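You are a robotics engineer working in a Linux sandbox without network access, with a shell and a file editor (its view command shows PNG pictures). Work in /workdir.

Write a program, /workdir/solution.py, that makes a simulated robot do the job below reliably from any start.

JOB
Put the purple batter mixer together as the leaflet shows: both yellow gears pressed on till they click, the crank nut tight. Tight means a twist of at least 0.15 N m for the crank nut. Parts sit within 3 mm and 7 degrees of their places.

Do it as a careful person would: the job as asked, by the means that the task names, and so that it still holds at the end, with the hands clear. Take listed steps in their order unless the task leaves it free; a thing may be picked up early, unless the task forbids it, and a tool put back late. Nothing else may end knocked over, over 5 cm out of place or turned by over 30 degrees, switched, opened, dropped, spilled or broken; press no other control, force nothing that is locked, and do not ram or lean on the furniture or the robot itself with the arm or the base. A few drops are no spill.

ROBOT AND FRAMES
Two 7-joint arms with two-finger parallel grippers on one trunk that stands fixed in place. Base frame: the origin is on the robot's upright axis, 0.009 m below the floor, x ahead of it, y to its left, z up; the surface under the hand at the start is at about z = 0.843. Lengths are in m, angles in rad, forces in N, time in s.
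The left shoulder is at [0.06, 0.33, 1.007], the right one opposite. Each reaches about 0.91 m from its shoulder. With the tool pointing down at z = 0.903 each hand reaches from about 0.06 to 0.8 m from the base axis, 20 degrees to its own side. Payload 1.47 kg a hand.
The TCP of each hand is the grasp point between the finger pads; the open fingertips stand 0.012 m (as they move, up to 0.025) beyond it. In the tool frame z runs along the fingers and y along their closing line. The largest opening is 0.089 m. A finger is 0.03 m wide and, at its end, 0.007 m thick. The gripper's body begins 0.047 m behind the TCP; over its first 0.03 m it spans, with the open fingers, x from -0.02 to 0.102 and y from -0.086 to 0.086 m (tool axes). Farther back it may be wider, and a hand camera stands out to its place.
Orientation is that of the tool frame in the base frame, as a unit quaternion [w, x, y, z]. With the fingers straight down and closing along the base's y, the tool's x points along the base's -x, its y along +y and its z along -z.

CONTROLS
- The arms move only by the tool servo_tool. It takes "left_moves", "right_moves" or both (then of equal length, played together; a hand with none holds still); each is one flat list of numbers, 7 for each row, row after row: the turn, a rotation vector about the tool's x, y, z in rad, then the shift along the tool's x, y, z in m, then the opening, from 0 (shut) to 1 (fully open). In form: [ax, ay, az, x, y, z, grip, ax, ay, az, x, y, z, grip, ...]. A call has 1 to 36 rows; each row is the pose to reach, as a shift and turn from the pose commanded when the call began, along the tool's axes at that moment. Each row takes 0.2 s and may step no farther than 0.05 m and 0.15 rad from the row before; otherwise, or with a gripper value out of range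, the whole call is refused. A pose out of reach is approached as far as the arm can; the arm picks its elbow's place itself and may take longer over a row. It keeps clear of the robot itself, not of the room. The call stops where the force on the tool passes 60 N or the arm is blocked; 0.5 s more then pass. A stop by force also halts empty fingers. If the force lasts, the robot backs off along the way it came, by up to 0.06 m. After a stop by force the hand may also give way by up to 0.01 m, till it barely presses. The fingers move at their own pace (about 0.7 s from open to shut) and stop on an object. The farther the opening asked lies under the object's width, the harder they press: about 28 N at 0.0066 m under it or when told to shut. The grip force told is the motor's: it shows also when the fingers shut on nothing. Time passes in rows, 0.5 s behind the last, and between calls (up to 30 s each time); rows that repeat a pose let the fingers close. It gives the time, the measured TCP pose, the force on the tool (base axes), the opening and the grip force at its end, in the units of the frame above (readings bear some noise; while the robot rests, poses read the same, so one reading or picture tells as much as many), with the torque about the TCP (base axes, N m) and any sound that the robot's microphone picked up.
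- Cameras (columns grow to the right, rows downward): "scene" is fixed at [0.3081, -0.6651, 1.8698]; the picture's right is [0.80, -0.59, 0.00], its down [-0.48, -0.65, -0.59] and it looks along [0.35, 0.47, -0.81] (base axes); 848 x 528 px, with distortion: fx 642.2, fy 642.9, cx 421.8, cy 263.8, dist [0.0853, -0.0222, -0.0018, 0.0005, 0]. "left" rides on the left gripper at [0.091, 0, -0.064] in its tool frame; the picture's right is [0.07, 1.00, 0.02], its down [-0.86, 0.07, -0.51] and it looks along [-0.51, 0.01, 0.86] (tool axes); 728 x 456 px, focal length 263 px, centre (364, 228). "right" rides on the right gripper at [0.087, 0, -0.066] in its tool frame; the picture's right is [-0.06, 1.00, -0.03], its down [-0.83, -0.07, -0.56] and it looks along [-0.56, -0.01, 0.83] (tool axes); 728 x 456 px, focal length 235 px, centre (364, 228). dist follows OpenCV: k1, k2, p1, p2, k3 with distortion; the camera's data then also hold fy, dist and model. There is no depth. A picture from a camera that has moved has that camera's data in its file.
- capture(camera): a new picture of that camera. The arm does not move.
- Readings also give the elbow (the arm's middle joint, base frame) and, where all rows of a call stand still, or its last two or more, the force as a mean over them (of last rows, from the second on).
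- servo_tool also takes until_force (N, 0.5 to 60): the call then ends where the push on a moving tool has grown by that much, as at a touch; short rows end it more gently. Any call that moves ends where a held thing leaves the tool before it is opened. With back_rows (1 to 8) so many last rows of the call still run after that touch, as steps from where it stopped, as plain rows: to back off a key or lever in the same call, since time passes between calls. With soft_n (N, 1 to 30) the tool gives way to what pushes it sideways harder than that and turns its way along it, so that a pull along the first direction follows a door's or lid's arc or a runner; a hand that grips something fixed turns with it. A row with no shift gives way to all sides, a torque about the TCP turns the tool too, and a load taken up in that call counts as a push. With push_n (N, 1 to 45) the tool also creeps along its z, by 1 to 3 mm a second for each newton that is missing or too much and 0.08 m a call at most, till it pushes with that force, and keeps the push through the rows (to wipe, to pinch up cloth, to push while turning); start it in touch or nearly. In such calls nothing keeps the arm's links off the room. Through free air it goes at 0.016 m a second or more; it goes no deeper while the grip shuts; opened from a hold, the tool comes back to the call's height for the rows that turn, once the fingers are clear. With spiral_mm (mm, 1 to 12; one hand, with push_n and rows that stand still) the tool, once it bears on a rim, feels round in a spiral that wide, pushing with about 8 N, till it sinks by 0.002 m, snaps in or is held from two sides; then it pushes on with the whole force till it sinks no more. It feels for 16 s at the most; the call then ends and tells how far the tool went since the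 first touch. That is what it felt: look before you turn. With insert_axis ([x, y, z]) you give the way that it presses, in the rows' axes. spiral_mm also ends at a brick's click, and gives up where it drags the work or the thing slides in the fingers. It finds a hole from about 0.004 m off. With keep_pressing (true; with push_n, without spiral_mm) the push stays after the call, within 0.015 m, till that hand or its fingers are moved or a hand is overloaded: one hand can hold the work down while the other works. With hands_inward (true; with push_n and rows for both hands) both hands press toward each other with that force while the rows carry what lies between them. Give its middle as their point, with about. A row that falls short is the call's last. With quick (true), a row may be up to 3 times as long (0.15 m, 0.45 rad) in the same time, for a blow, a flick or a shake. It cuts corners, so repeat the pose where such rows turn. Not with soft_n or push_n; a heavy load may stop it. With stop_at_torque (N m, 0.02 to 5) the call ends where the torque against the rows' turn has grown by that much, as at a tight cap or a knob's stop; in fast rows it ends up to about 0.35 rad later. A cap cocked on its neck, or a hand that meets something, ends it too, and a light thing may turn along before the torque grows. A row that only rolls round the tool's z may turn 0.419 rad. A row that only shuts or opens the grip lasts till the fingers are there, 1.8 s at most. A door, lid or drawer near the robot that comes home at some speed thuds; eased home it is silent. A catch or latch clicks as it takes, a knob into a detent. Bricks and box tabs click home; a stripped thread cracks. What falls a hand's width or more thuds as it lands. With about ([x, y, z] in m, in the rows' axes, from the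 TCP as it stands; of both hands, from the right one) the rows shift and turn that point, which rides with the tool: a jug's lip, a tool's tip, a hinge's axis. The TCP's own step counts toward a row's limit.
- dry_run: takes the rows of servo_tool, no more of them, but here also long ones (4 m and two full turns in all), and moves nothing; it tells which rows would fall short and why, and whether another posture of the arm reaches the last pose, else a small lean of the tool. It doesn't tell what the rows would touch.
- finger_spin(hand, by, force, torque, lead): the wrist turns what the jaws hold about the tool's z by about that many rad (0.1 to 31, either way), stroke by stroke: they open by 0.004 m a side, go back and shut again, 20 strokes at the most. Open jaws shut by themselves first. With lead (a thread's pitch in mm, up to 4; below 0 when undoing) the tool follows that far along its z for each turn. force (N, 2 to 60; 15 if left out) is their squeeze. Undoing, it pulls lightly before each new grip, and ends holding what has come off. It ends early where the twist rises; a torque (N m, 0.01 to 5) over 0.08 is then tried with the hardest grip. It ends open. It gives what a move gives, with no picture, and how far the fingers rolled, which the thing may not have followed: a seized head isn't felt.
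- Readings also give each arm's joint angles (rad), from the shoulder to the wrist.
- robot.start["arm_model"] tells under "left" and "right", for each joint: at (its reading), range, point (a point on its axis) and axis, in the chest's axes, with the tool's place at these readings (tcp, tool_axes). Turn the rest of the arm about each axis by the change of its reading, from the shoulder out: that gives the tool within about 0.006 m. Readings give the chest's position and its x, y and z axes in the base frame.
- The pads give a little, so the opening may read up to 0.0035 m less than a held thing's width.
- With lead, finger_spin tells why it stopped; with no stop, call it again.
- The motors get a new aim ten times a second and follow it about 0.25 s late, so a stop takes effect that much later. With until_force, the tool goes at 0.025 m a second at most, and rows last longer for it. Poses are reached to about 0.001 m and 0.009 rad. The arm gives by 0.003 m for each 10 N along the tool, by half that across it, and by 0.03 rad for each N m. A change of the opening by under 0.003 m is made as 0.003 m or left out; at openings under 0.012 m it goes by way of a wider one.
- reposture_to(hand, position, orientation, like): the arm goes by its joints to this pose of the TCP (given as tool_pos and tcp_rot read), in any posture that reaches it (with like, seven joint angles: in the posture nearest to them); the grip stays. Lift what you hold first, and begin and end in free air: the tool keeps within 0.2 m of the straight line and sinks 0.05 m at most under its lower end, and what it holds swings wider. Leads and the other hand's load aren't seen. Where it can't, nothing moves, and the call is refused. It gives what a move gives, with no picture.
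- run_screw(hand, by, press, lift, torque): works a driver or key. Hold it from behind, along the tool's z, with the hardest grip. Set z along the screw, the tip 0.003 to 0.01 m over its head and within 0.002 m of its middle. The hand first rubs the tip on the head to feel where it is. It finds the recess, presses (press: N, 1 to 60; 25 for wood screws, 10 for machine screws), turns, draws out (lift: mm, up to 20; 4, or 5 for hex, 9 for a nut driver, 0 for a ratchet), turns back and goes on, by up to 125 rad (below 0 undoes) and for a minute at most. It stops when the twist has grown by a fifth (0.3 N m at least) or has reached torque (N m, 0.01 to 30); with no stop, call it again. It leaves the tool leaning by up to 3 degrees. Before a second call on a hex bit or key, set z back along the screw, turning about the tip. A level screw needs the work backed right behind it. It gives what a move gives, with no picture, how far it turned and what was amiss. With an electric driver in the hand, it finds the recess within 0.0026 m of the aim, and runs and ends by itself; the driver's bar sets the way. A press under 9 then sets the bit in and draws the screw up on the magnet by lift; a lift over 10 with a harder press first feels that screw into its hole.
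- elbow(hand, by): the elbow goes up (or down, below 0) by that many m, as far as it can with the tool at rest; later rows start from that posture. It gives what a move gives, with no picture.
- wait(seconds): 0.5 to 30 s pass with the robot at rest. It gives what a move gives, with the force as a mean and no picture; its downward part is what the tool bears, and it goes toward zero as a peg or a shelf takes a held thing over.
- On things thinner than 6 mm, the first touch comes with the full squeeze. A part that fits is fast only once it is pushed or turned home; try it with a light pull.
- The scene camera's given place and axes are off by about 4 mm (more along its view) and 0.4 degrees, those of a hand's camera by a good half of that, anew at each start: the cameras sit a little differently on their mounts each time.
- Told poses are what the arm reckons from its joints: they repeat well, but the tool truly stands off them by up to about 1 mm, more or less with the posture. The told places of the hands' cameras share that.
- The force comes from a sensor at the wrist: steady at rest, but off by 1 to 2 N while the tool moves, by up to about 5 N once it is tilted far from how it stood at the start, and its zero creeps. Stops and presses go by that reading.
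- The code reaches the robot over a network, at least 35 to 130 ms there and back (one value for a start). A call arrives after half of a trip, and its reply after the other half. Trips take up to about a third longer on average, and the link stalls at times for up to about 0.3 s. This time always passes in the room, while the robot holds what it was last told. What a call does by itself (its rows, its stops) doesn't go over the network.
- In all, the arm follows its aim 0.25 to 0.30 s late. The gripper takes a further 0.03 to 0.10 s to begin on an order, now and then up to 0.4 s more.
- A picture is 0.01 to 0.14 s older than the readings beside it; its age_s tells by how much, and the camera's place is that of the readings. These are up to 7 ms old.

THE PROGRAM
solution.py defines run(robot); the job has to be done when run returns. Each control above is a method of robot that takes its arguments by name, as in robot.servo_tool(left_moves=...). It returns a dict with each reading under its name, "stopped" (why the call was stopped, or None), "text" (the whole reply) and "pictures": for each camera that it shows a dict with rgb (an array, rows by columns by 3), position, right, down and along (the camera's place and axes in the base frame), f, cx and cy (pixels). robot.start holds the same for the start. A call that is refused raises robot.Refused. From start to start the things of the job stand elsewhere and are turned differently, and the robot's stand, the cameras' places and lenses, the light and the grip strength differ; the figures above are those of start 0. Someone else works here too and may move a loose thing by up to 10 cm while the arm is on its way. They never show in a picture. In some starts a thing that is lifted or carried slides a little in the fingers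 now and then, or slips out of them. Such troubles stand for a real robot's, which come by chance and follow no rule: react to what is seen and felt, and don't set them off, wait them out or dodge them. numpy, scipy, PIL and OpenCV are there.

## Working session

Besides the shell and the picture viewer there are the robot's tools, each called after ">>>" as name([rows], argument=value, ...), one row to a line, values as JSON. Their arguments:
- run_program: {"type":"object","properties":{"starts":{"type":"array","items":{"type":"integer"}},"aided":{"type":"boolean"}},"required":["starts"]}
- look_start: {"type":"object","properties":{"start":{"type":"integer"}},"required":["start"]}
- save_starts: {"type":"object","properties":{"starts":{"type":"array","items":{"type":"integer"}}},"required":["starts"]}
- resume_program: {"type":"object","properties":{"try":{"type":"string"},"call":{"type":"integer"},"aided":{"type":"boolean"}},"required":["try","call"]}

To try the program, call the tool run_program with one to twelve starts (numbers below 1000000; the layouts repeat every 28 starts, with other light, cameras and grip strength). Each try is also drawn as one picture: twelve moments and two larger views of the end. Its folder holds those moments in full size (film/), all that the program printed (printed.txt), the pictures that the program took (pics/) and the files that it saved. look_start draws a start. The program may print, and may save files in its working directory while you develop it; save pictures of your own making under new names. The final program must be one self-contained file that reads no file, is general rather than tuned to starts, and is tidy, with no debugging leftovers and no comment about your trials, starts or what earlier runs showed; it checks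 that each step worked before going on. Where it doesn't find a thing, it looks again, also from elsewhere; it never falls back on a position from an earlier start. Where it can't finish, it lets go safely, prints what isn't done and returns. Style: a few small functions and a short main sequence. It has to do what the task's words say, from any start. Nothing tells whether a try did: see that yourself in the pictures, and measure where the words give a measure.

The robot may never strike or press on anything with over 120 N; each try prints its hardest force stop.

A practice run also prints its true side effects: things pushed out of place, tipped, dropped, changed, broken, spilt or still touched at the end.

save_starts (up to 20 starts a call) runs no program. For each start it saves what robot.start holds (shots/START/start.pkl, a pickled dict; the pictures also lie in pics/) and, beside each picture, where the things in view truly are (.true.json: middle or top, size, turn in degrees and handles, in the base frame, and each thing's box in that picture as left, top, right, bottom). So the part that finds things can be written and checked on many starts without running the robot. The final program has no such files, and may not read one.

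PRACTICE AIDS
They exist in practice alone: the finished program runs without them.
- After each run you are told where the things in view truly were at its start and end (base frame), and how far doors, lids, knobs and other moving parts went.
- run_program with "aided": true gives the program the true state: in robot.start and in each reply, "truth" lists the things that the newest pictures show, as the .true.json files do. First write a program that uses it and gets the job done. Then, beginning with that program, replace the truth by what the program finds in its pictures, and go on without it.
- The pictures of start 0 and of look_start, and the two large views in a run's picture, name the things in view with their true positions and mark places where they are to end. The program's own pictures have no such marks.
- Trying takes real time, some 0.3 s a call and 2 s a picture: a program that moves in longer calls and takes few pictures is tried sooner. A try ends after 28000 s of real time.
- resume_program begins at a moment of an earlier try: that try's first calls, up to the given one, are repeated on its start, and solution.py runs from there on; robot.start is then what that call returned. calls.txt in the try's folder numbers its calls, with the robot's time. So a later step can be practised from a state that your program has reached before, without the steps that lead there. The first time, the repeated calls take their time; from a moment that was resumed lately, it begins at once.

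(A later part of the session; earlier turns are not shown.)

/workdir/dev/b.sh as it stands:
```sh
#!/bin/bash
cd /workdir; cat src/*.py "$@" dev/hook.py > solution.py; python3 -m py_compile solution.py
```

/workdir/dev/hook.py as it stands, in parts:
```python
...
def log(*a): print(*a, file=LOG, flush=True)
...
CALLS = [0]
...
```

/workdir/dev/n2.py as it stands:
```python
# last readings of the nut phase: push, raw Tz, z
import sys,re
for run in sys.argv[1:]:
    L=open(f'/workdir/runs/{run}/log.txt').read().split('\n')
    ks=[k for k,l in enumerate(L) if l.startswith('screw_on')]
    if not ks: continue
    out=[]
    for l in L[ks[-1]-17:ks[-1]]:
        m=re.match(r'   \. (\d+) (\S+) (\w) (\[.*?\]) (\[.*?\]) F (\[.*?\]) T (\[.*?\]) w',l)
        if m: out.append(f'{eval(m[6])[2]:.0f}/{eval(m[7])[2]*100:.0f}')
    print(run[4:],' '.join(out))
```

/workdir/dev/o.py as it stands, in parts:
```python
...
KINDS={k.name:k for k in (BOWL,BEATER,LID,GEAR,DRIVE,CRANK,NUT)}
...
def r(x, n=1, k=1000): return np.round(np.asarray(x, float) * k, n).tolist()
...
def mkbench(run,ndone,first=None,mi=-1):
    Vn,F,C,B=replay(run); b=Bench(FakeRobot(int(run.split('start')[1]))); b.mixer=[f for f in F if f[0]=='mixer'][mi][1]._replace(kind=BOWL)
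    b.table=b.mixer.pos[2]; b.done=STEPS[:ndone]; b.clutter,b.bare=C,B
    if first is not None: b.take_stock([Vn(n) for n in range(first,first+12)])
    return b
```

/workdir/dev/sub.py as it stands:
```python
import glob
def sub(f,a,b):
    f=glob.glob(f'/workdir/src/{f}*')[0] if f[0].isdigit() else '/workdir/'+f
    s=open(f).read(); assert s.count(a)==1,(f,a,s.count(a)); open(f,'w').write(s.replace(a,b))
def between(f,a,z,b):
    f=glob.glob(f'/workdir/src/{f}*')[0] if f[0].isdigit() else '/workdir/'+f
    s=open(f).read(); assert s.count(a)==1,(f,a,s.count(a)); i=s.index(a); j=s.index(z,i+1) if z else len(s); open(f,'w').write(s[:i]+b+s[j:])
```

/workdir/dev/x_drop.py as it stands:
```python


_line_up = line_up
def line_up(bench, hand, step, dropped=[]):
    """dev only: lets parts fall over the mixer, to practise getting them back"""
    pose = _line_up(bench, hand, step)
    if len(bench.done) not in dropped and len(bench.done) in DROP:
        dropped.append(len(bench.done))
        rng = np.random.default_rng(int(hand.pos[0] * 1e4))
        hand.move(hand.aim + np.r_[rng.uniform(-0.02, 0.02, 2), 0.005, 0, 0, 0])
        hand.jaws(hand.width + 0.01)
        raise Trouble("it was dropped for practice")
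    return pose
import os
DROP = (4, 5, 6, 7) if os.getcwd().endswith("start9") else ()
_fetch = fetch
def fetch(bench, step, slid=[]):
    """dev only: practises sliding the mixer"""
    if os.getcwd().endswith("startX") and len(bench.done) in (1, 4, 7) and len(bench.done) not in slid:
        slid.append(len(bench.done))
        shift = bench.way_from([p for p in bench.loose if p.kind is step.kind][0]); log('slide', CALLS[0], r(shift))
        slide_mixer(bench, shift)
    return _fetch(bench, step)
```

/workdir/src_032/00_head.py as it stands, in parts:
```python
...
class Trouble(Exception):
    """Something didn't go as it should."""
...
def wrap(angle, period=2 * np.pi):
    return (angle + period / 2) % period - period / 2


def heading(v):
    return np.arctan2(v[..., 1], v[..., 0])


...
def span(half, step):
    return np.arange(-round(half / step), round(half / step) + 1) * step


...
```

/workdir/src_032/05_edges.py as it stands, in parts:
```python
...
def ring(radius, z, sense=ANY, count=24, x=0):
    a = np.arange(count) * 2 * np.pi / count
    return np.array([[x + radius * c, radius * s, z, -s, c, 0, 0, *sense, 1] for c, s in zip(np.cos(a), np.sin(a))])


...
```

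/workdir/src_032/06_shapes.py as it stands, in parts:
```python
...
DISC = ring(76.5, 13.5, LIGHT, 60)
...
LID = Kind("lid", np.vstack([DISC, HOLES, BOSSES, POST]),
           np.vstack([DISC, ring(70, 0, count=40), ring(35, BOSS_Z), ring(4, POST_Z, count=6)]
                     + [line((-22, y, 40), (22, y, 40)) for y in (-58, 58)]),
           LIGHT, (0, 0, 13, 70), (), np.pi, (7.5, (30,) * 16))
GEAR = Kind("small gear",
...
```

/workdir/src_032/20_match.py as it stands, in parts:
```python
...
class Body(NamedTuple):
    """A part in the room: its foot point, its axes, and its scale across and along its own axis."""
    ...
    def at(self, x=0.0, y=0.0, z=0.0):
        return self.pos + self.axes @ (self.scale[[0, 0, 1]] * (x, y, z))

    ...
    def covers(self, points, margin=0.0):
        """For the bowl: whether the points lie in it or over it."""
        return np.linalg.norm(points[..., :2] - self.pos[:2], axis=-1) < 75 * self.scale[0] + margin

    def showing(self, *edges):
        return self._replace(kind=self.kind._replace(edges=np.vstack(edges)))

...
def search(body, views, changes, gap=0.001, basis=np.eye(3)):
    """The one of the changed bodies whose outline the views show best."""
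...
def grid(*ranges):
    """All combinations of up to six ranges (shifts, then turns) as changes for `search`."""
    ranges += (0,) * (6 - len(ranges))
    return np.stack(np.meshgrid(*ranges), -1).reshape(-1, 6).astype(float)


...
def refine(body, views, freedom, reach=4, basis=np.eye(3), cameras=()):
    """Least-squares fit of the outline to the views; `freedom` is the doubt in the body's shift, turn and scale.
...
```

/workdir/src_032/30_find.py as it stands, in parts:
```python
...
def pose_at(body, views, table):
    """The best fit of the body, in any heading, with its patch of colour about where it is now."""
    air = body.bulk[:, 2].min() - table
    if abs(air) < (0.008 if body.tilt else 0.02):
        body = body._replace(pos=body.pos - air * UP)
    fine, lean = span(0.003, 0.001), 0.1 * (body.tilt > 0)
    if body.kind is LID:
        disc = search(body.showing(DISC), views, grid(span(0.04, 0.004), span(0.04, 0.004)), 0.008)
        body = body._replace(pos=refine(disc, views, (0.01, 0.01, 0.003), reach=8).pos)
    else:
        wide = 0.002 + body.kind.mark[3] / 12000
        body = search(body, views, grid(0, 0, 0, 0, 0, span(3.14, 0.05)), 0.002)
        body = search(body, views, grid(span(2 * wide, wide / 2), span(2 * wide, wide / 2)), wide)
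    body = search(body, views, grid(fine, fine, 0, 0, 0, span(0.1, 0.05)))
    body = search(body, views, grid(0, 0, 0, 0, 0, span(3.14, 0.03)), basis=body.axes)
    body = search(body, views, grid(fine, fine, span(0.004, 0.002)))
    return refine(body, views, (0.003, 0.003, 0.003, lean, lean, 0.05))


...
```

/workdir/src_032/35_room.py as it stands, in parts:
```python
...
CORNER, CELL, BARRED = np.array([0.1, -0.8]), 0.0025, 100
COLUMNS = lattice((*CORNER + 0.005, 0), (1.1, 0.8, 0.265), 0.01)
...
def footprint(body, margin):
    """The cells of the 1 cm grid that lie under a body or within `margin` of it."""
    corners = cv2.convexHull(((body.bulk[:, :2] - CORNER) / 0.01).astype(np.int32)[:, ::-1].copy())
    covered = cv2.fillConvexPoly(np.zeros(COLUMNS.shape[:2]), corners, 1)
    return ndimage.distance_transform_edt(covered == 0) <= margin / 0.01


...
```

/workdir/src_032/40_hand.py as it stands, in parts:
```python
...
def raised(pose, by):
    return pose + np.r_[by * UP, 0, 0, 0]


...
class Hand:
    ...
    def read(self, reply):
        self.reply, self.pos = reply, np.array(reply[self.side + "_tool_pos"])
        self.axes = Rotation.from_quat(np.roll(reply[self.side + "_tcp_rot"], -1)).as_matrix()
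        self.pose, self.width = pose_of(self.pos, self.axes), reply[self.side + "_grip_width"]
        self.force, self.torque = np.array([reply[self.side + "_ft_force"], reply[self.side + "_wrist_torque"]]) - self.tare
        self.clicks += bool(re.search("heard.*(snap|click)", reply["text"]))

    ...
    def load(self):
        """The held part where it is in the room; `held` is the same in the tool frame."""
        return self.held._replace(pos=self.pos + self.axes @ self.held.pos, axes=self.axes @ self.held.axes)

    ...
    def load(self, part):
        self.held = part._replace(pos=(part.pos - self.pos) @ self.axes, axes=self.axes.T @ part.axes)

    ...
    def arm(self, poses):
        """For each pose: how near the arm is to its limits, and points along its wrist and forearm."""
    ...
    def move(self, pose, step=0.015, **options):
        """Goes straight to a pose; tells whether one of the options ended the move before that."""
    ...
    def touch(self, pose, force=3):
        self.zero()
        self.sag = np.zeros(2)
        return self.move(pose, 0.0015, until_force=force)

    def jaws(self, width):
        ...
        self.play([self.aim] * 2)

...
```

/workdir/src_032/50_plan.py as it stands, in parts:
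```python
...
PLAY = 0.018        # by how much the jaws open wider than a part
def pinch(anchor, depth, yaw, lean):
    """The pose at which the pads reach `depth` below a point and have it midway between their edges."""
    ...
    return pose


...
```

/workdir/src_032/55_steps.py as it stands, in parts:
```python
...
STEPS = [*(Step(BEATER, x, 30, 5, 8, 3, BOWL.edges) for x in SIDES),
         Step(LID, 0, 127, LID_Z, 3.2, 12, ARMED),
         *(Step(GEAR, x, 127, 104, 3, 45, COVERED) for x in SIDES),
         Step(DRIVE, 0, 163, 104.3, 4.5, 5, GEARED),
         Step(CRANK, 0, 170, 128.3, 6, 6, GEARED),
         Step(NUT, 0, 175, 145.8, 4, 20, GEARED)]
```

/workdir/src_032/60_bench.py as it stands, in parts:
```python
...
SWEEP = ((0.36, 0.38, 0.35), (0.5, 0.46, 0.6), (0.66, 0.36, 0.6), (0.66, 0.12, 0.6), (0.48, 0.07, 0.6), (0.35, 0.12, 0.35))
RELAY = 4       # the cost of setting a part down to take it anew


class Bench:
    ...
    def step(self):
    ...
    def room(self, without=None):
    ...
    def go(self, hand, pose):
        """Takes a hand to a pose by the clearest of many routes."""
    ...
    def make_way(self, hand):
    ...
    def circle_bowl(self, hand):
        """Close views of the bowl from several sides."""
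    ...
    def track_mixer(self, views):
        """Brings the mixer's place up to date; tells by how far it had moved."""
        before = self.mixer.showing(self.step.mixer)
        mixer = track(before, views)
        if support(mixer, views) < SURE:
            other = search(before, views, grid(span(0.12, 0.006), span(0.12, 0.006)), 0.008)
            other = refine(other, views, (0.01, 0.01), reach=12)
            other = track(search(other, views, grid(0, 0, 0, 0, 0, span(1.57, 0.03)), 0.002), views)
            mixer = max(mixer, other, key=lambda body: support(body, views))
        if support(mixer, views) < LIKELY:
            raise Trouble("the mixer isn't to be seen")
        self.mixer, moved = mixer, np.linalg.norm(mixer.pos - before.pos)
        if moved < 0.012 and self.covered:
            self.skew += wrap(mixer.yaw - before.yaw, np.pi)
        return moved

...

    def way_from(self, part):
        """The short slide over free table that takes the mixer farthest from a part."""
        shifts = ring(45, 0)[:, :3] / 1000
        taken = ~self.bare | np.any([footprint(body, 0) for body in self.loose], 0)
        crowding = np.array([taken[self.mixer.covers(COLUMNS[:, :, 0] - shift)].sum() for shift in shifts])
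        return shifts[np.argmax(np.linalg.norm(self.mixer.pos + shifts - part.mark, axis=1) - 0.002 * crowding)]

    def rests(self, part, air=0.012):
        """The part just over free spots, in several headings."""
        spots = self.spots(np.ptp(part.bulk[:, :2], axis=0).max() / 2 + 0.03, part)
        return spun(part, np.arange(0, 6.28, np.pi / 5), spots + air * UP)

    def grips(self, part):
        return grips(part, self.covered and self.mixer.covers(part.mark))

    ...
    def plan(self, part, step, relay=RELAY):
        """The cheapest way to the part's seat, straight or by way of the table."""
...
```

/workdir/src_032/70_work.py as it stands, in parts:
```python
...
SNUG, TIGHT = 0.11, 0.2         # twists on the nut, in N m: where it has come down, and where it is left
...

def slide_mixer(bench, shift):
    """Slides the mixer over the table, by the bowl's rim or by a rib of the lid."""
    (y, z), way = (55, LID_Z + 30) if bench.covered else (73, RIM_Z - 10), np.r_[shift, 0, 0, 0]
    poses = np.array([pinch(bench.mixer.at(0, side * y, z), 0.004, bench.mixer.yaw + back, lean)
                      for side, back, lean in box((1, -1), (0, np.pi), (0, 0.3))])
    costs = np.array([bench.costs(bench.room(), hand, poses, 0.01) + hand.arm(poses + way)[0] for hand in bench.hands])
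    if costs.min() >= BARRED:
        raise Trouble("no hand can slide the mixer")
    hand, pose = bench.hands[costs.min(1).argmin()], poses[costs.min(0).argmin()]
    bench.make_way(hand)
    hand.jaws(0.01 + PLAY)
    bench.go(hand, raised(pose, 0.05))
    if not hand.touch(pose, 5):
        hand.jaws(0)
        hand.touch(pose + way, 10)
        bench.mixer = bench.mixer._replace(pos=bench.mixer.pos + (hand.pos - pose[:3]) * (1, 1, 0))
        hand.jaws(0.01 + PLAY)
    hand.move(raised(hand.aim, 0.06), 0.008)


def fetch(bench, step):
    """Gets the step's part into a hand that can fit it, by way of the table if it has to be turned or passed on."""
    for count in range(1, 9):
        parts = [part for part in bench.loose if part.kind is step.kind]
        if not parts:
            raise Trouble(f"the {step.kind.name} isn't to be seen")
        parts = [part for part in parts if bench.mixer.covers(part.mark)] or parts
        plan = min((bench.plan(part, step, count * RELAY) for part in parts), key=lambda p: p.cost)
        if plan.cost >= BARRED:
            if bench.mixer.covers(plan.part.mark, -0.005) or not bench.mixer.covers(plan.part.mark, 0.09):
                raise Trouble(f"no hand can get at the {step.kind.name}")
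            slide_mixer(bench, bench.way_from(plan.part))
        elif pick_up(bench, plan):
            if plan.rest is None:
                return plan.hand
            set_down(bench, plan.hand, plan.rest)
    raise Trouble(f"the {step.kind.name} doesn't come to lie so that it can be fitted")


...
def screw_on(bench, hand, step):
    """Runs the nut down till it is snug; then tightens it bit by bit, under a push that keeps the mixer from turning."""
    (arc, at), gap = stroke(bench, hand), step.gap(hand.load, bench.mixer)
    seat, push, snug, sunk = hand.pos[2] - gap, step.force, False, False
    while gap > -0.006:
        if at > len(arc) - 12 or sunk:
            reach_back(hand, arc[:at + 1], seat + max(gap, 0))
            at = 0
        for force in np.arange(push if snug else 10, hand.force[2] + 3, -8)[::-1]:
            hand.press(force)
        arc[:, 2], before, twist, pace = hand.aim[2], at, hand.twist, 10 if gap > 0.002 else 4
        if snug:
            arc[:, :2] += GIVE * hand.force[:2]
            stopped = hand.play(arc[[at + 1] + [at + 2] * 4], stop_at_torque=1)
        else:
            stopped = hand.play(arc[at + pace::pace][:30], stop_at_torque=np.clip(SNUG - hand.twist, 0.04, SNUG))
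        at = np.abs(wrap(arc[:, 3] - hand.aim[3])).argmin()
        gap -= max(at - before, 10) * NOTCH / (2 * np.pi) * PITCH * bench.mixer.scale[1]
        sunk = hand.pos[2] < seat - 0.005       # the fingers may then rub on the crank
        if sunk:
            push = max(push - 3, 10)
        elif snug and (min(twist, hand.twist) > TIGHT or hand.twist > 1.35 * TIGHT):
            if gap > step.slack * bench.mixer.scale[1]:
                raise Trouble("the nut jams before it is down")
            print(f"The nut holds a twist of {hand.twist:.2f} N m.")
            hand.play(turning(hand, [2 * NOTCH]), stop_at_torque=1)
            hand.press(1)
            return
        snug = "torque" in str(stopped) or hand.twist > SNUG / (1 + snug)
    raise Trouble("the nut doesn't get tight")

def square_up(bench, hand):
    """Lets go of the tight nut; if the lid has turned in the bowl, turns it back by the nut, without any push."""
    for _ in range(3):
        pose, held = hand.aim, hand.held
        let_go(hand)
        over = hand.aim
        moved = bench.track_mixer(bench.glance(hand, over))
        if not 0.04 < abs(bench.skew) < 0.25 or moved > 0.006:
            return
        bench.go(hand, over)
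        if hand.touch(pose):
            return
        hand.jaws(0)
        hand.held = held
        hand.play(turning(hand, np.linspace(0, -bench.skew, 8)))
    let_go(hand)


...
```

```bash
cd /workdir && PYTHONPATH=dev python3 - <<'E'
from sub import *
between('60','    def way_from(self, part):','    def rests(','')
sub('60','''    def grips(self, part):''','''    def plan_slide(self, part):
        """The hand, its pose at the bowl's side and the push that take the mixer away from a part, over free table."""
        ways, leans = np.repeat(ring(1, 0)[:, :3], 3, 0), (-0.35, 0.35, 0.65)
        starts, shifts = self.mixer.at(z=55) - ways * (77 * self.mixer.scale[0] + 0.036), 0.045 * ways
        poses = np.array([pinch(start, 0, heading(way * lean), lean)
                          for start, way, lean in zip(starts, ways, itertools.cycle(leans))])
        pushes, taken = np.c_[0.06 * ways, 0 * ways], ~self.bare | np.any([footprint(p, 0) for p in self.loose], 0)
        costs = np.array([self.costs(self.room(), hand, poses, -PLAY) + hand.arm(poses + pushes)[0] for hand in self.hands])
        if costs.min() >= BARRED:
            raise Trouble("no hand can slide the mixer")
        costs += [taken[self.mixer.covers(COLUMNS[:, :, 0] - shift)].sum() for shift in shifts]
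        costs -= 500 * np.linalg.norm(self.mixer.pos + shifts - part.mark, axis=1)
        hand, choice = np.unravel_index(costs.argmin(), costs.shape)
        return self.hands[hand], poses[choice], pushes[choice]

    def grips(self, part):''')
between('70','def slide_mixer(','def fetch(','''def slide_mixer(bench, part):
    """Pushes the mixer a little away from a part that lies too near it."""
    hand, pose, push = bench.plan_slide(part)
    bench.make_way(hand)
    hand.jaws(0)
    bench.go(hand, raised(pose, 0.07))
    if not hand.touch(pose, 5):
        hand.touch(pose + push, 10)
        hand.move(hand.aim - push / 4, 0.004)
    hand.move(raised(hand.aim, 0.1), 0.008)
    bench.track_mixer(bench.circle_bowl(hand))


''')
sub('70','slide_mixer(bench, bench.way_from(plan.part))','slide_mixer(bench, plan.part)')
sub('60','self.skew += wrap(mixer.yaw - before.yaw, np.pi)','self.skew = np.clip(self.skew + wrap(mixer.yaw - before.yaw, np.pi), -LID_PLAY, LID_PLAY)')
sub('60','RELAY = 4       # the cost of setting a part down to take it anew\n','RELAY = 4           # the cost of setting a part down to take it anew\nLID_PLAY = 0.15     # how far the beaters let the lid turn in the bowl\n')
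sub('70','if not 0.04 < abs(bench.skew) < 0.25 or moved > 0.006:','if abs(bench.skew) < 0.04 or moved > 0.006:')
sub('dev/x_drop.py','''        shift = bench.way_from([p for p in bench.loose if p.kind is step.kind][0]); log('slide', CALLS[0], r(shift))
        slide_mixer(bench, shift)''','''        log('slide', CALLS[0]); slide_mixer(bench, [p for p in bench.loose if p.kind is step.kind][0])''')
E
sed -i 's/^DROP = .*/DROP = ()/; s/endswith("startX")/endswith("start13")/' dev/x_drop.py; bash dev/b.sh dev/x_drop.py; python3 - <<'E'
exec(open('/workdir/dev/o.py').read())
b=mkbench('030_start9',1); L,b.clutter,b.bare=pickle.load(open('tmp/b9.pkl','rb')); b.loose=[Body(KINDS[q[0]],*q[1:]) for q in L]
for n in (1,7):
  b.done=STEPS[:n]
  for p in b.loose[:4]:
    h,pose,push=b.plan_slide(p); print(p.kind.name,r(p.mark-b.mixer.pos,0),h.side,r(pose,2,1),r(push[:2],0))
E
```

```text
lid [26.0, -185.0, 14.0] right [0.56, -0.15, 0.86, -1.31, -0.35, 0.0] [-16.0, 58.0]
beater [81.0, 81.0, 12.0] left [0.61, 0.04, 0.86, 0.79, -0.35, 0.0] [-42.0, -42.0]
small gear [-9.0, 212.0, 8.0] right [0.43, 0.01, 0.86, 2.62, -0.35, 0.0] [52.0, -30.0]
small gear [173.0, -142.0, 8.0] right [0.61, -0.12, 0.86, -0.79, -0.35, 0.0] [-42.0, 42.0]
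lid [26.0, -185.0, 14.0] right [0.56, -0.15, 0.86, -1.31, -0.35, 0.0] [-16.0, 58.0]
beater [81.0, 81.0, 12.0] left [0.61, 0.04, 0.86, 0.79, -0.35, 0.0] [-42.0, -42.0]
small gear [-9.0, 212.0, 8.0] right [0.43, 0.02, 0.86, -0.52, 0.65, 0.0] [52.0, -30.0]
small gear [173.0, -142.0, 8.0] right [0.61, -0.12, 0.86, -0.79, -0.35, 0.0] [-42.0, 42.0]
```

>>> run_program(starts=[13,17,18,22,23,26,27,19], aided=true)

```text
start 13: the program ran to its end; ended at 1459 s after 707 calls; force stops 0; side effects: none; picture: runs/033_start13/film.png
truly, at the start (base frame, m): mixer bowl middle [0.574, 0.147, 0.786], turned -82.0 degrees; wire beater middle [0.43, 0.242, 0.752], turned -134.0 degrees; wire beater middle [0.65, 0.337, 0.752], turned 162.0 degrees; mixer lid middle [0.588, -0.058, 0.774], turned -35.0 degrees; drive gear middle [0.717, 0.176, 0.759], turned -103.0 degrees; mixer crank middle [0.763, -0.094, 0.757], turned -9.0 degrees; small gear middle [0.421, 0.185, 0.749], turned 1.0 degrees; small gear middle [0.584, 0.46, 0.749], turned -128.0 degrees; crank nut middle [0.751, -0.182, 0.747], turned -161.0 degrees; beater holder middle [0.58, 0.363, 0.754], turned -107.0 degrees
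truly, at the end (base frame, m): mixer bowl middle [0.529, 0.098, 0.786], turned -83.0 degrees; wire beater middle [0.533, 0.065, 0.803], turned 63.0 degrees; wire beater middle [0.524, 0.13, 0.803], turned -141.0 degrees; mixer lid middle [0.528, 0.097, 0.862], turned -80.0 degrees; drive gear middle [0.528, 0.097, 0.863], turned -169.0 degrees; mixer crank middle [0.523, 0.123, 0.884], turned 101.0 degrees; small gear middle [0.533, 0.064, 0.853], turned 20.0 degrees; small gear middle [0.523, 0.129, 0.853], turned 55.0 degrees; beater holder middle [0.58, 0.363, 0.754], turned -107.0 degrees
The nut holds a twist of 0.26 N m.
The mixer is put together.

start 17: the program ran to its end; ended at 1260 s after 617 calls; force stops 0; side effects: none; picture: runs/033_start17/film.png
truly, at the start (base frame, m): mixer bowl middle [0.497, -0.151, 0.777], turned -174.0 degrees; wire beater middle [0.678, 0.057, 0.747], turned -49.0 degrees; wire beater middle [0.578, 0.018, 0.747], turned -79.0 degrees; mixer lid middle [0.526, -0.389, 0.765], turned 154.0 degrees; drive gear middle [0.861, 0.065, 0.752], turned 133.0 degrees; mixer crank middle [0.735, -0.265, 0.75], turned -178.0 degrees; small gear middle [0.688, -0.157, 0.742], turned -59.0 degrees; small gear middle [0.729, -0.567, 0.742], turned 116.0 degrees; crank nut middle [0.655, -0.109, 0.741], turned 9.0 degrees; plastic bottle middle [0.701, -0.384, 0.825], turned -160.0 degrees; plastic beaker middle [0.342, -0.511, 0.798], turned -150.0 degrees
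truly, at the end (base frame, m): mixer bowl middle [0.5, -0.149, 0.777], turned -173.0 degrees; mixer lid middle [0.501, -0.15, 0.846], turned -172.0 degrees; drive gear middle [0.501, -0.15, 0.847], turned 8.0 degrees; mixer crank middle [0.528, -0.146, 0.867], turned 8.0 degrees; small gear middle [0.535, -0.145, 0.838], turned -170.0 degrees; small gear middle [0.467, -0.155, 0.838], turned 110.0 degrees; crank nut middle [0.501, -0.15, 0.874], turned -7.0 degrees; plastic beaker middle [0.342, -0.511, 0.798], turned -150.0 degrees; plastic bottle middle [0.701, -0.384, 0.825], turned -160.0 degrees
The nut holds a twist of 0.29 N m.
The mixer is put together.

start 18: the program ran to its end; ended at 1249 s after 622 calls; force stops 0; side effects: none; picture: runs/033_start18/film.png
truly, at the start (base frame, m): mixer bowl middle [0.496, -0.091, 0.743], turned -62.0 degrees; wire beater middle [0.747, 0.156, 0.711], turned -110.0 degrees; wire beater middle [0.514, 0.131, 0.711], turned 119.0 degrees; mixer lid middle [0.774, -0.247, 0.73], turned -82.0 degrees; drive gear middle [0.608, 0.24, 0.716], turned 162.0 degrees; mixer crank middle [0.706, -0.051, 0.714], turned -166.0 degrees; small gear middle [0.692, 0.306, 0.706], turned -21.0 degrees; small gear middle [0.656, 0.133, 0.706], turned -16.0 degrees; crank nut middle [0.697, -0.412, 0.704], turned 112.0 degrees; plastic beaker middle [0.556, -0.337, 0.766], turned 31.0 degrees; beater holder middle [0.568, 0.068, 0.711], turned -100.0 degrees
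truly, at the end (base frame, m): mixer bowl middle [0.497, -0.089, 0.743], turned -62.0 degrees; wire beater middle [0.515, -0.123, 0.759], turned 99.0 degrees; mixer lid middle [0.497, -0.089, 0.817], turned 119.0 degrees; drive gear middle [0.497, -0.089, 0.818], turned 29.0 degrees; mixer crank middle [0.512, -0.116, 0.839], turned -61.0 degrees; small gear middle [0.515, -0.123, 0.808], turned 5.0 degrees; small gear middle [0.479, -0.056, 0.808], turned -102.0 degrees; crank nut middle [0.497, -0.089, 0.846], turned 163.0 degrees; plastic beaker middle [0.556, -0.337, 0.766], turned 31.0 degrees; pepper mill middle [0.779, 0.488, 0.822], turned 118.0 degrees
The nut holds a twist of 0.29 N m.
The mixer is put together.

start 22: the program ran to its end; ended at 1495 s after 689 calls; force stops 0; side effects: none; picture: runs/033_start22/film.png
truly, at the start (base frame, m): mixer bowl middle [0.464, 0.082, 0.775], turned 157.0 degrees; wire beater middle [0.662, 0.36, 0.743], turned 61.0 degrees; wire beater middle [0.723, 0.426, 0.743], turned -3.0 degrees; mixer lid middle [0.676, -0.061, 0.764], turned 106.0 degrees; drive gear middle [0.754, -0.204, 0.749], turned -87.0 degrees; mixer crank middle [0.649, 0.111, 0.748], turned -76.0 degrees; small gear middle [0.567, 0.427, 0.74], turned 36.0 degrees; small gear middle [0.801, 0.227, 0.74], turned -93.0 degrees; crank nut middle [0.841, 0.093, 0.738], turned 45.0 degrees; plastic beaker middle [0.594, -0.297, 0.793], turned 107.0 degrees
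truly, at the end (base frame, m): mixer bowl middle [0.466, 0.083, 0.775], turned 154.0 degrees; mixer lid middle [0.465, 0.082, 0.847], turned -26.0 degrees; drive gear middle [0.465, 0.083, 0.848], turned 63.0 degrees; mixer crank middle [0.488, 0.071, 0.868], turned -27.0 degrees; small gear middle [0.494, 0.069, 0.838], turned 87.0 degrees; crank nut middle [0.465, 0.082, 0.875], turned -158.0 degrees; plastic beaker middle [0.594, -0.297, 0.793], turned 107.0 degrees
The nut holds a twist of 0.21 N m.
The mixer is put together.

start 23: the program ran to its end; ended at 1347 s after 651 calls; force stops 0; side effects: none; picture: runs/033_start23/film.png
truly, at the start (base frame, m): mixer bowl middle [0.493, -0.084, 0.847], turned -24.0 degrees; wire beater middle [0.653, 0.249, 0.858], turned -97.0 degrees; wire beater middle [0.773, -0.114, 0.858], turned -68.0 degrees; mixer lid middle [0.564, -0.429, 0.834], turned -62.0 degrees; drive gear middle [0.515, 0.079, 0.82], turned 110.0 degrees; mixer crank middle [0.827, -0.389, 0.818], turned 29.0 degrees; small gear middle [0.654, 0.374, 0.81], turned 63.0 degrees; small gear middle [0.567, 0.109, 0.81], turned -80.0 degrees; crank nut middle [0.581, -0.281, 0.808], turned 120.0 degrees; tumbler middle [0.504, 0.297, 0.848], turned -33.0 degrees; beater holder middle [0.65, 0.113, 0.815], turned -107.0 degrees
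truly, at the end (base frame, m): mixer bowl middle [0.494, -0.086, 0.847], turned -25.0 degrees; wire beater middle [0.527, -0.102, 0.863], turned -126.0 degrees; wire beater middle [0.461, -0.072, 0.863], turned -160.0 degrees; mixer lid middle [0.493, -0.088, 0.921], turned -24.0 degrees; drive gear middle [0.494, -0.087, 0.922], turned -24.0 degrees; mixer crank middle [0.52, -0.099, 0.943], turned -24.0 degrees; small gear middle [0.527, -0.102, 0.912], turned 7.0 degrees; small gear middle [0.46, -0.072, 0.912], turned 87.0 degrees; crank nut middle [0.493, -0.088, 0.95], turned -71.0 degrees; tumbler middle [0.504, 0.297, 0.848], turned -33.0 degrees
Looking again, since the fingers didn't get the small gear.
The nut holds a twist of 0.22 N m.
The mixer is put together.

start 26: the program ran to its end; ended at 1168 s after 592 calls; force stops 0; side effects: none; picture: runs/033_start26/film.png
truly, at the start (base frame, m): mixer bowl middle [0.562, -0.037, 0.853], turned 16.0 degrees; wire beater middle [0.657, 0.332, 0.865], turned 144.0 degrees; wire beater middle [0.727, 0.103, 0.865], turned 50.0 degrees; mixer lid middle [0.451, -0.271, 0.841], turned 110.0 degrees; drive gear middle [0.468, 0.205, 0.826], turned 8.0 degrees; mixer crank middle [0.784, -0.066, 0.824], turned 131.0 degrees; small gear middle [0.736, 0.212, 0.816], turned 77.0 degrees; small gear middle [0.748, -0.276, 0.816], turned 48.0 degrees; crank nut middle [0.768, 0.384, 0.814], turned -7.0 degrees; beater holder middle [0.588, 0.239, 0.821], turned -74.0 degrees
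truly, at the end (base frame, m): mixer bowl middle [0.563, -0.037, 0.853], turned 16.0 degrees; mixer lid middle [0.563, -0.038, 0.929], turned 14.0 degrees; drive gear middle [0.563, -0.038, 0.93], turned -79.0 degrees; mixer crank middle [0.592, -0.032, 0.951], turned 11.0 degrees; small gear middle [0.526, -0.047, 0.92], turned -158.0 degrees; small gear middle [0.599, -0.028, 0.92], turned 129.0 degrees; crank nut middle [0.563, -0.038, 0.959], turned 131.0 degrees; tall jar middle [0.665, 0.528, 0.898], turned -163.0 degrees; flour cup middle [0.655, -0.402, 0.858], turned -52.0 degrees; beater holder middle [0.588, 0.239, 0.821], turned -74.0 degrees
The nut holds a twist of 0.52 N m.
The mixer is put together.

start 27: the program ran to its end; ended at 1443 s after 700 calls; force stops 0; side effects: none; picture: runs/033_start27/film.png
truly, at the start (base frame, m): mixer bowl middle [0.661, -0.221, 0.755], turned -14.0 degrees; wire beater middle [0.5, -0.084, 0.723], turned 53.0 degrees; wire beater middle [0.442, -0.203, 0.723], turned -168.0 degrees; mixer lid middle [0.582, -0.396, 0.743], turned -99.0 degrees; drive gear middle [0.752, 0.113, 0.728], turned -105.0 degrees; mixer crank middle [0.729, -0.414, 0.726], turned 176.0 degrees; small gear middle [0.629, 0.09, 0.719], turned 115.0 degrees; small gear middle [0.604, -0.535, 0.719], turned -128.0 degrees; crank nut middle [0.7, -0.042, 0.717], turned 149.0 degrees; beater holder middle [0.629, -0.057, 0.724], turned -70.0 degrees
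truly, at the end (base frame, m): mixer bowl middle [0.663, -0.22, 0.755], turned -15.0 degrees; mixer lid middle [0.664, -0.22, 0.828], turned 166.0 degrees; drive gear middle [0.664, -0.22, 0.829], turned -106.0 degrees; mixer crank middle [0.636, -0.212, 0.849], turned 164.0 degrees; small gear middle [0.629, -0.211, 0.819], turned -11.0 degrees; small gear middle [0.698, -0.229, 0.819], turned -122.0 degrees; crank nut middle [0.664, -0.22, 0.857], turned 165.0 degrees; stoneware beaker middle [0.451, -0.649, 0.756], turned -64.0 degrees; sealed dip tub middle [0.672, 0.69, 0.744], turned -95.0 degrees
The nut holds a twist of 0.30 N m.
The mixer is put together.

start 19: the program ran to its end; ended at 1412 s after 679 calls; force stops 0; side effects: none; picture: runs/033_start19/film.png
truly, at the start (base frame, m): mixer bowl middle [0.495, 0.014, 0.749], turned -92.0 degrees; wire beater middle [0.749, 0.247, 0.723], turned -67.0 degrees; wire beater middle [0.558, 0.339, 0.721], turned -122.0 degrees; mixer lid middle [0.552, -0.194, 0.738], turned -72.0 degrees; drive gear middle [0.709, -0.065, 0.725], turned 16.0 degrees; mixer crank middle [0.617, 0.207, 0.723], turned -65.0 degrees; small gear middle [0.642, 0.07, 0.716], turned 27.0 degrees; small gear middle [0.379, 0.254, 0.716], turned -127.0 degrees; crank nut middle [0.815, -0.081, 0.714], turned 59.0 degrees; beater holder middle [0.694, 0.275, 0.721], turned -58.0 degrees; plastic beaker middle [0.485, -0.449, 0.77], turned -140.0 degrees
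truly, at the end (base frame, m): mixer bowl middle [0.496, 0.012, 0.749], turned -93.0 degrees; wire beater middle [0.494, -0.021, 0.764], turned -47.0 degrees; mixer lid middle [0.496, 0.013, 0.816], turned -93.0 degrees; drive gear middle [0.496, 0.013, 0.817], turned 85.0 degrees; mixer crank middle [0.498, 0.039, 0.835], turned 85.0 degrees; small gear middle [0.498, 0.046, 0.808], turned 59.0 degrees; small gear middle [0.494, -0.021, 0.808], turned -164.0 degrees; crank nut middle [0.496, 0.013, 0.842], turned 77.0 degrees; plastic beaker middle [0.485, -0.449, 0.77], turned -140.0 degrees
The nut holds a twist of 0.32 N m.
The mixer is put together.
```

```bash
cd /workdir; rm -rf src_032; cp -r src src_033; R=$(ls runs | grep '^03[23]'); python3 dev/n2.py $R; for r in $R; do echo -n "$r: "; grep -o "heard: [a-z ,]*" runs/$r/log.txt | sort | uniq -c | tr '\n' ' '; echo; done | sed 's/  */ /g'; ls runs/033_start13
```

```text
start11 10/7 0/-1 3/0 12/0 20/-4 19/8 19/8 18/1 0/0 4/0 12/0 20/-3 19/17 20/22 20/25 19/-10 2/-4
start3 8/1 0/0 0/1 0/1 0/-1 0/1 11/0 9/0 9/4 0/-1 4/0 11/1 20/1 19/23 20/22 18/-6 0/-1
start4 10/1 12/3 11/0 1/0 -0/0 0/0 0/-1 -0/-1 10/0 0/-3 4/-2 12/0 20/1 20/21 18/23 18/-11 0/8
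start5 8/2 7/1 10/0 9/11 0/3 0/0 0/0 -0/0 0/1 10/4 0/-3 4/0 13/6 20/9 19/32 19/1 0/3
start7 8/3 9/3 0/2 0/2 0/3 0/2 1/2 9/3 8/10 0/3 5/2 12/3 19/8 19/28 19/34 19/-1 0/1
start9 9/1 9/1 2/0 -0/-1 -0/-1 -0/-1 0/-2 9/-2 9/0 8/0 0/-5 3/-4 11/-2 20/2 20/30 20/-9 0/0
start13 1/-2 -0/0 0/1 0/-1 -0/0 10/-1 9/3 7/3 0/-1 4/0 11/0 20/0 19/19 18/25 18/25 18/-8 2/-3
start17 9/1 10/2 2/1 -0/0 -0/1 -0/1 0/2 11/1 9/2 8/2 0/-1 4/-2 12/1 20/1 19/30 18/-8 2/-2
start18 9/-1 7/-3 0/-2 0/-2 0/-2 0/-2 1/-2 10/-1 8/-1 9/-1 1/-4 4/-3 12/-3 19/-1 20/27 20/-11 1/-3
start19 19/-2 18/15 18/15 18/13 17/14 17/10 16/8 20/5 19/3 0/-4 4/-3 12/-2 21/-1 18/21 18/30 18/-7 2/-3
start22 20/-5 19/11 19/11 19/13 19/16 19/15 18/16 18/16 19/16 18/17 18/19 18/21 18/20 18/21 18/21 18/-25 1/2
start23 10/0 9/1 1/-2 0/-1 0/-1 0/-1 0/0 10/0 0/-3 5/-3 12/1 19/6 18/17 18/24 18/21 16/10 1/5
start26 8/1 9/1 8/1 1/0 -0/0 -1/0 -0/-1 -0/0 11/1 9/2 -0/-3 4/-2 12/-1 20/-1 19/51 19/1 2/-2
start27 2/-2 -1/-1 -1/-1 -1/-1 -1/-1 9/-2 17/-8 15/5 15/1 -0/-1 8/1 17/3 15/19 15/26 15/29 15/-4 2/2
032_start11: 2 heard: snap 
032_start3: 2 heard: snap 
032_start4: 2 heard: snap 
032_start5: 2 heard: snap 
032_start7: 2 heard: snap 
032_start9: 2 heard: snap 3 heard: thud 
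033_start13: 2 heard: snap 
033_start17: 2 heard: snap 
033_start18: 2 heard: snap 
033_start19: 2 heard: snap 
033_start22: 2 heard: snap 
033_start23: 2 heard: snap 
033_start26: 2 heard: snap 
033_start27: 2 heard: snap 
calls.txt
film
film.png
fits
log.txt
pics
printed.txt
solution.py
views.pkl
```

View /workdir/runs/033_start13/film.png

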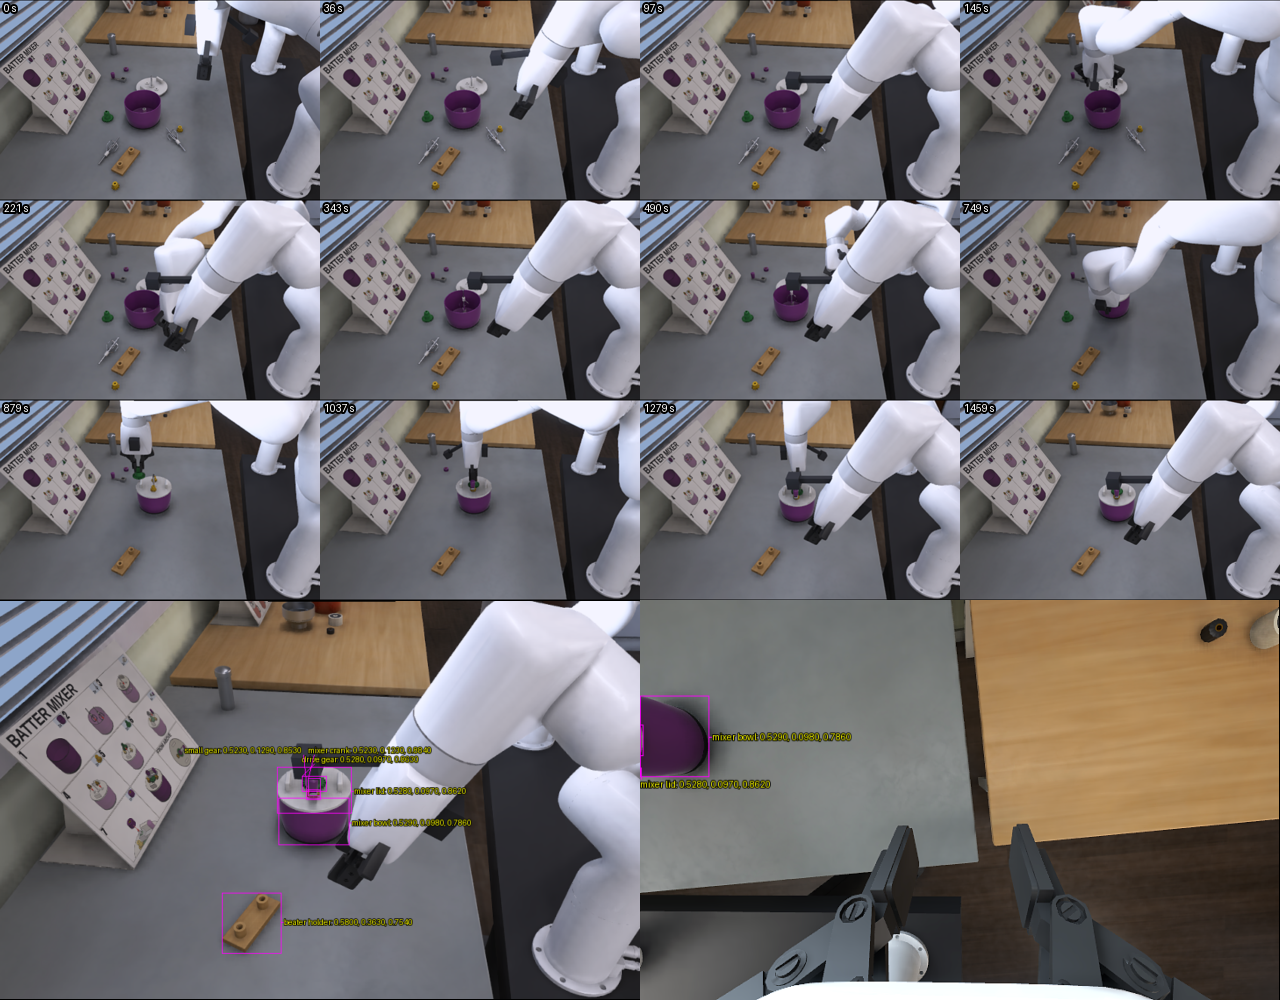

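```bash
cd /workdir && PYTHONPATH=dev python3 - <<'E'
from sub import *
sub('06','LIGHT, (0, 0, 13, 70), (), np.pi, (7.5, (30,) * 16))','LIGHT, (0, 0, 13, 70), (0.35, 0.7), np.pi, (7.5, (30,) * 16), ((7.5, 0, 50),))')
between('30','''        disc = search(body.showing(DISC)''','''    else:
        wide =''','''        tilted = body.tilt > 0
        wide = span(0.04, 0.004 * (1 + tilted))
        disc = search(body.showing(DISC), views, grid(wide, wide, span(0.04 * tilted, 0.01), 0, 0, span(3 * tilted, 0.5)), 0.008)
        body = refine(disc, views, (0.01, 0.01, 0.003 + lean / 10, 2 * lean, 2 * lean), reach=8)._replace(kind=LID)
''')
sub('70','seat, push, snug, sunk = hand.pos[2] - gap, step.force, False, False','seat, push, snug, sunk, firm = hand.pos[2] - gap, step.force, False, False, 0')
sub('70','arc[:, 2], before, twist, pace = hand.aim[2], at, hand.twist, 10','arc[:, 2], before, pace = hand.aim[2], at, 10')
sub('70','''        if sunk:
            push = max(push - 3, 10)
        elif snug and (min(twist, hand.twist) > TIGHT or hand.twist > 1.35 * TIGHT):
''','''        firm += snug and not sunk and hand.twist > TIGHT
        if sunk:
            push = max(push - 3, 10)
        elif snug and (firm >= 5 or hand.twist > 1.35 * TIGHT):
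''')
E
cat > dev/x_lid.py <<'E'


_line_up = line_up
def line_up(bench, hand, step, dropped=[]):
    """dev only: lets the lid fall over the mixer"""
    pose = _line_up(bench, hand, step)
    if step.kind is LID and len(dropped) < 2:
        dropped.append(1)
        a = np.random.default_rng(int(hand.pos[0] * 1e4) + len(dropped)).uniform(0, 6.28)
        hand.move(hand.aim + np.r_[np.cos(a), np.sin(a), 0.2, 0, 0, 0] * (0.03, 0.07)[len(dropped) - 1])
        hand.jaws(hand.width + 0.01)
        raise Trouble("it was dropped for practice")
    return pose
_fit = fit
def fit(bench, step):
    if len(bench.done) < 4:
        return _fit(bench, step)
    bench.done.append(step)
E
bash dev/b.sh dev/x_lid.py
```

```text
(no output)
```

>>> run_program(starts=[26,23,21], aided=true)

```text
start 26: the program ran to its end; ended at 1307 s after 718 calls; force stops 0; side effects: none; picture: runs/034_start26/film.png
truly, at the start (base frame, m): mixer bowl middle [0.562, -0.037, 0.853], turned 16.0 degrees; wire beater middle [0.657, 0.332, 0.865], turned 144.0 degrees; wire beater middle [0.727, 0.103, 0.865], turned 50.0 degrees; mixer lid middle [0.451, -0.271, 0.841], turned 110.0 degrees; drive gear middle [0.468, 0.205, 0.826], turned 8.0 degrees; mixer crank middle [0.784, -0.066, 0.824], turned 131.0 degrees; small gear middle [0.736, 0.212, 0.816], turned 77.0 degrees; small gear middle [0.748, -0.276, 0.816], turned 48.0 degrees; crank nut middle [0.768, 0.384, 0.814], turned -7.0 degrees; beater holder middle [0.588, 0.239, 0.821], turned -74.0 degrees
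truly, at the end (base frame, m): mixer bowl middle [0.562, -0.037, 0.853], turned 16.0 degrees; wire beater middle [0.597, -0.029, 0.87], turned 157.0 degrees; wire beater middle [0.526, -0.047, 0.87], turned 111.0 degrees; mixer lid middle [0.42, -0.19, 0.837], turned 124.0 degrees; drive gear middle [0.468, 0.205, 0.826], turned 8.0 degrees; mixer crank middle [0.784, -0.066, 0.824], turned 131.0 degrees; small gear middle [0.736, 0.212, 0.816], turned 77.0 degrees; small gear middle [0.748, -0.276, 0.816], turned 48.0 degrees; crank nut middle [0.768, 0.384, 0.814], turned -7.0 degrees; tall jar middle [0.665, 0.528, 0.898], turned -163.0 degrees; flour cup middle [0.655, -0.402, 0.858], turned -52.0 degrees; beater holder middle [0.588, 0.239, 0.821], turned -74.0 degrees
Looking again, since it was dropped for practice.
Looking again, since it was dropped for practice.
Looking again, since the fingers didn't get the lid.
Looking again, since the fingers didn't get the lid.
Looking again, since the lid isn't to be seen.
Looking again, since the lid isn't where it was.
Looking again, since the fingers didn't get the lid.
Not fitted: lid, small gear, small gear, drive gear, crank, crank nut

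start 23: the program ran to its end; ended at 1409 s after 717 calls; force stops 0; side effects: none; picture: runs/034_start23/film.png
truly, at the start (base frame, m): mixer bowl middle [0.493, -0.084, 0.847], turned -24.0 degrees; wire beater middle [0.653, 0.249, 0.858], turned -97.0 degrees; wire beater middle [0.773, -0.114, 0.858], turned -68.0 degrees; mixer lid middle [0.564, -0.429, 0.834], turned -62.0 degrees; drive gear middle [0.515, 0.079, 0.82], turned 110.0 degrees; mixer crank middle [0.827, -0.389, 0.818], turned 29.0 degrees; small gear middle [0.654, 0.374, 0.81], turned 63.0 degrees; small gear middle [0.567, 0.109, 0.81], turned -80.0 degrees; crank nut middle [0.581, -0.281, 0.808], turned 120.0 degrees; tumbler middle [0.504, 0.297, 0.848], turned -33.0 degrees; beater holder middle [0.65, 0.113, 0.815], turned -107.0 degrees
truly, at the end (base frame, m): mixer bowl middle [0.493, -0.084, 0.847], turned -24.0 degrees; wire beater middle [0.525, -0.097, 0.863], turned -135.0 degrees; wire beater middle [0.46, -0.07, 0.863], turned -125.0 degrees; mixer lid middle [0.42, 0.162, 0.83], turned -88.0 degrees; drive gear middle [0.532, 0.106, 0.82], turned 114.0 degrees; mixer crank middle [0.827, -0.389, 0.818], turned 29.0 degrees; small gear middle [0.654, 0.374, 0.81], turned 63.0 degrees; small gear middle [0.571, 0.113, 0.81], turned -99.0 degrees; crank nut middle [0.581, -0.281, 0.808], turned 120.0 degrees; tumbler middle [0.504, 0.297, 0.848], turned -33.0 degrees
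Looking again, since the fingers didn't get the lid.
Looking again, since it was dropped for practice.
Looking again, since it was dropped for practice.
Looking again, since the lid isn't to be seen.
Looking again, since the fingers didn't get the lid.
Looking again, since the fingers didn't get the lid.
Looking again, since the fingers didn't get the lid.
Not fitted: lid, small gear, small gear, drive gear, crank, crank nut

start 21: the program ran to its end; ended at 1333 s after 688 calls; force stops 0; side effects: none; picture: runs/034_start21/film.png
truly, at the start (base frame, m): mixer bowl middle [0.584, 0.1, 0.892], turned 82.0 degrees; wire beater middle [0.551, 0.37, 0.916], turned -93.0 degrees; wire beater middle [0.672, 0.335, 0.904], turned 173.0 degrees; mixer lid middle [0.465, -0.202, 0.88], turned 31.0 degrees; drive gear middle [0.664, 0.21, 0.865], turned -58.0 degrees; mixer crank middle [0.733, 0.079, 0.863], turned -71.0 degrees; small gear middle [0.456, 0.124, 0.855], turned 165.0 degrees; small gear middle [0.438, -0.04, 0.855], turned -83.0 degrees; crank nut middle [0.726, -0.328, 0.853], turned 23.0 degrees; plastic bottle middle [0.695, -0.165, 0.944], turned 61.0 degrees; beater holder middle [0.554, 0.363, 0.86], turned -127.0 degrees; tumbler middle [0.442, -0.44, 0.892], turned -88.0 degrees
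truly, at the end (base frame, m): mixer bowl middle [0.585, 0.099, 0.892], turned 82.0 degrees; wire beater middle [0.578, 0.064, 0.909], turned -78.0 degrees; wire beater middle [0.59, 0.136, 0.909], turned -124.0 degrees; mixer lid middle [0.432, 0.358, 0.875], turned -155.0 degrees; drive gear middle [0.664, 0.21, 0.865], turned -58.0 degrees; mixer crank middle [0.348, -0.005, 0.863], turned -71.0 degrees; small gear middle [0.456, 0.124, 0.855], turned 165.0 degrees; small gear middle [0.438, -0.04, 0.855], turned -83.0 degrees; crank nut middle [0.726, -0.328, 0.853], turned 23.0 degrees; tumbler middle [0.442, -0.44, 0.892], turned -88.0 degrees; beater holder middle [0.562, 0.358, 0.86], turned -120.0 degrees
Looking again, since it was dropped for practice.
Looking again, since it was dropped for practice.
Looking again, since the lid isn't to be seen.
Looking again, since the lid isn't to be seen.
Looking again, since the lid isn't to be seen.
Looking again, since the lid isn't to be seen.
Looking again, since the lid isn't to be seen.
Not fitted: lid, small gear, small gear, drive gear, crank, crank nut
```

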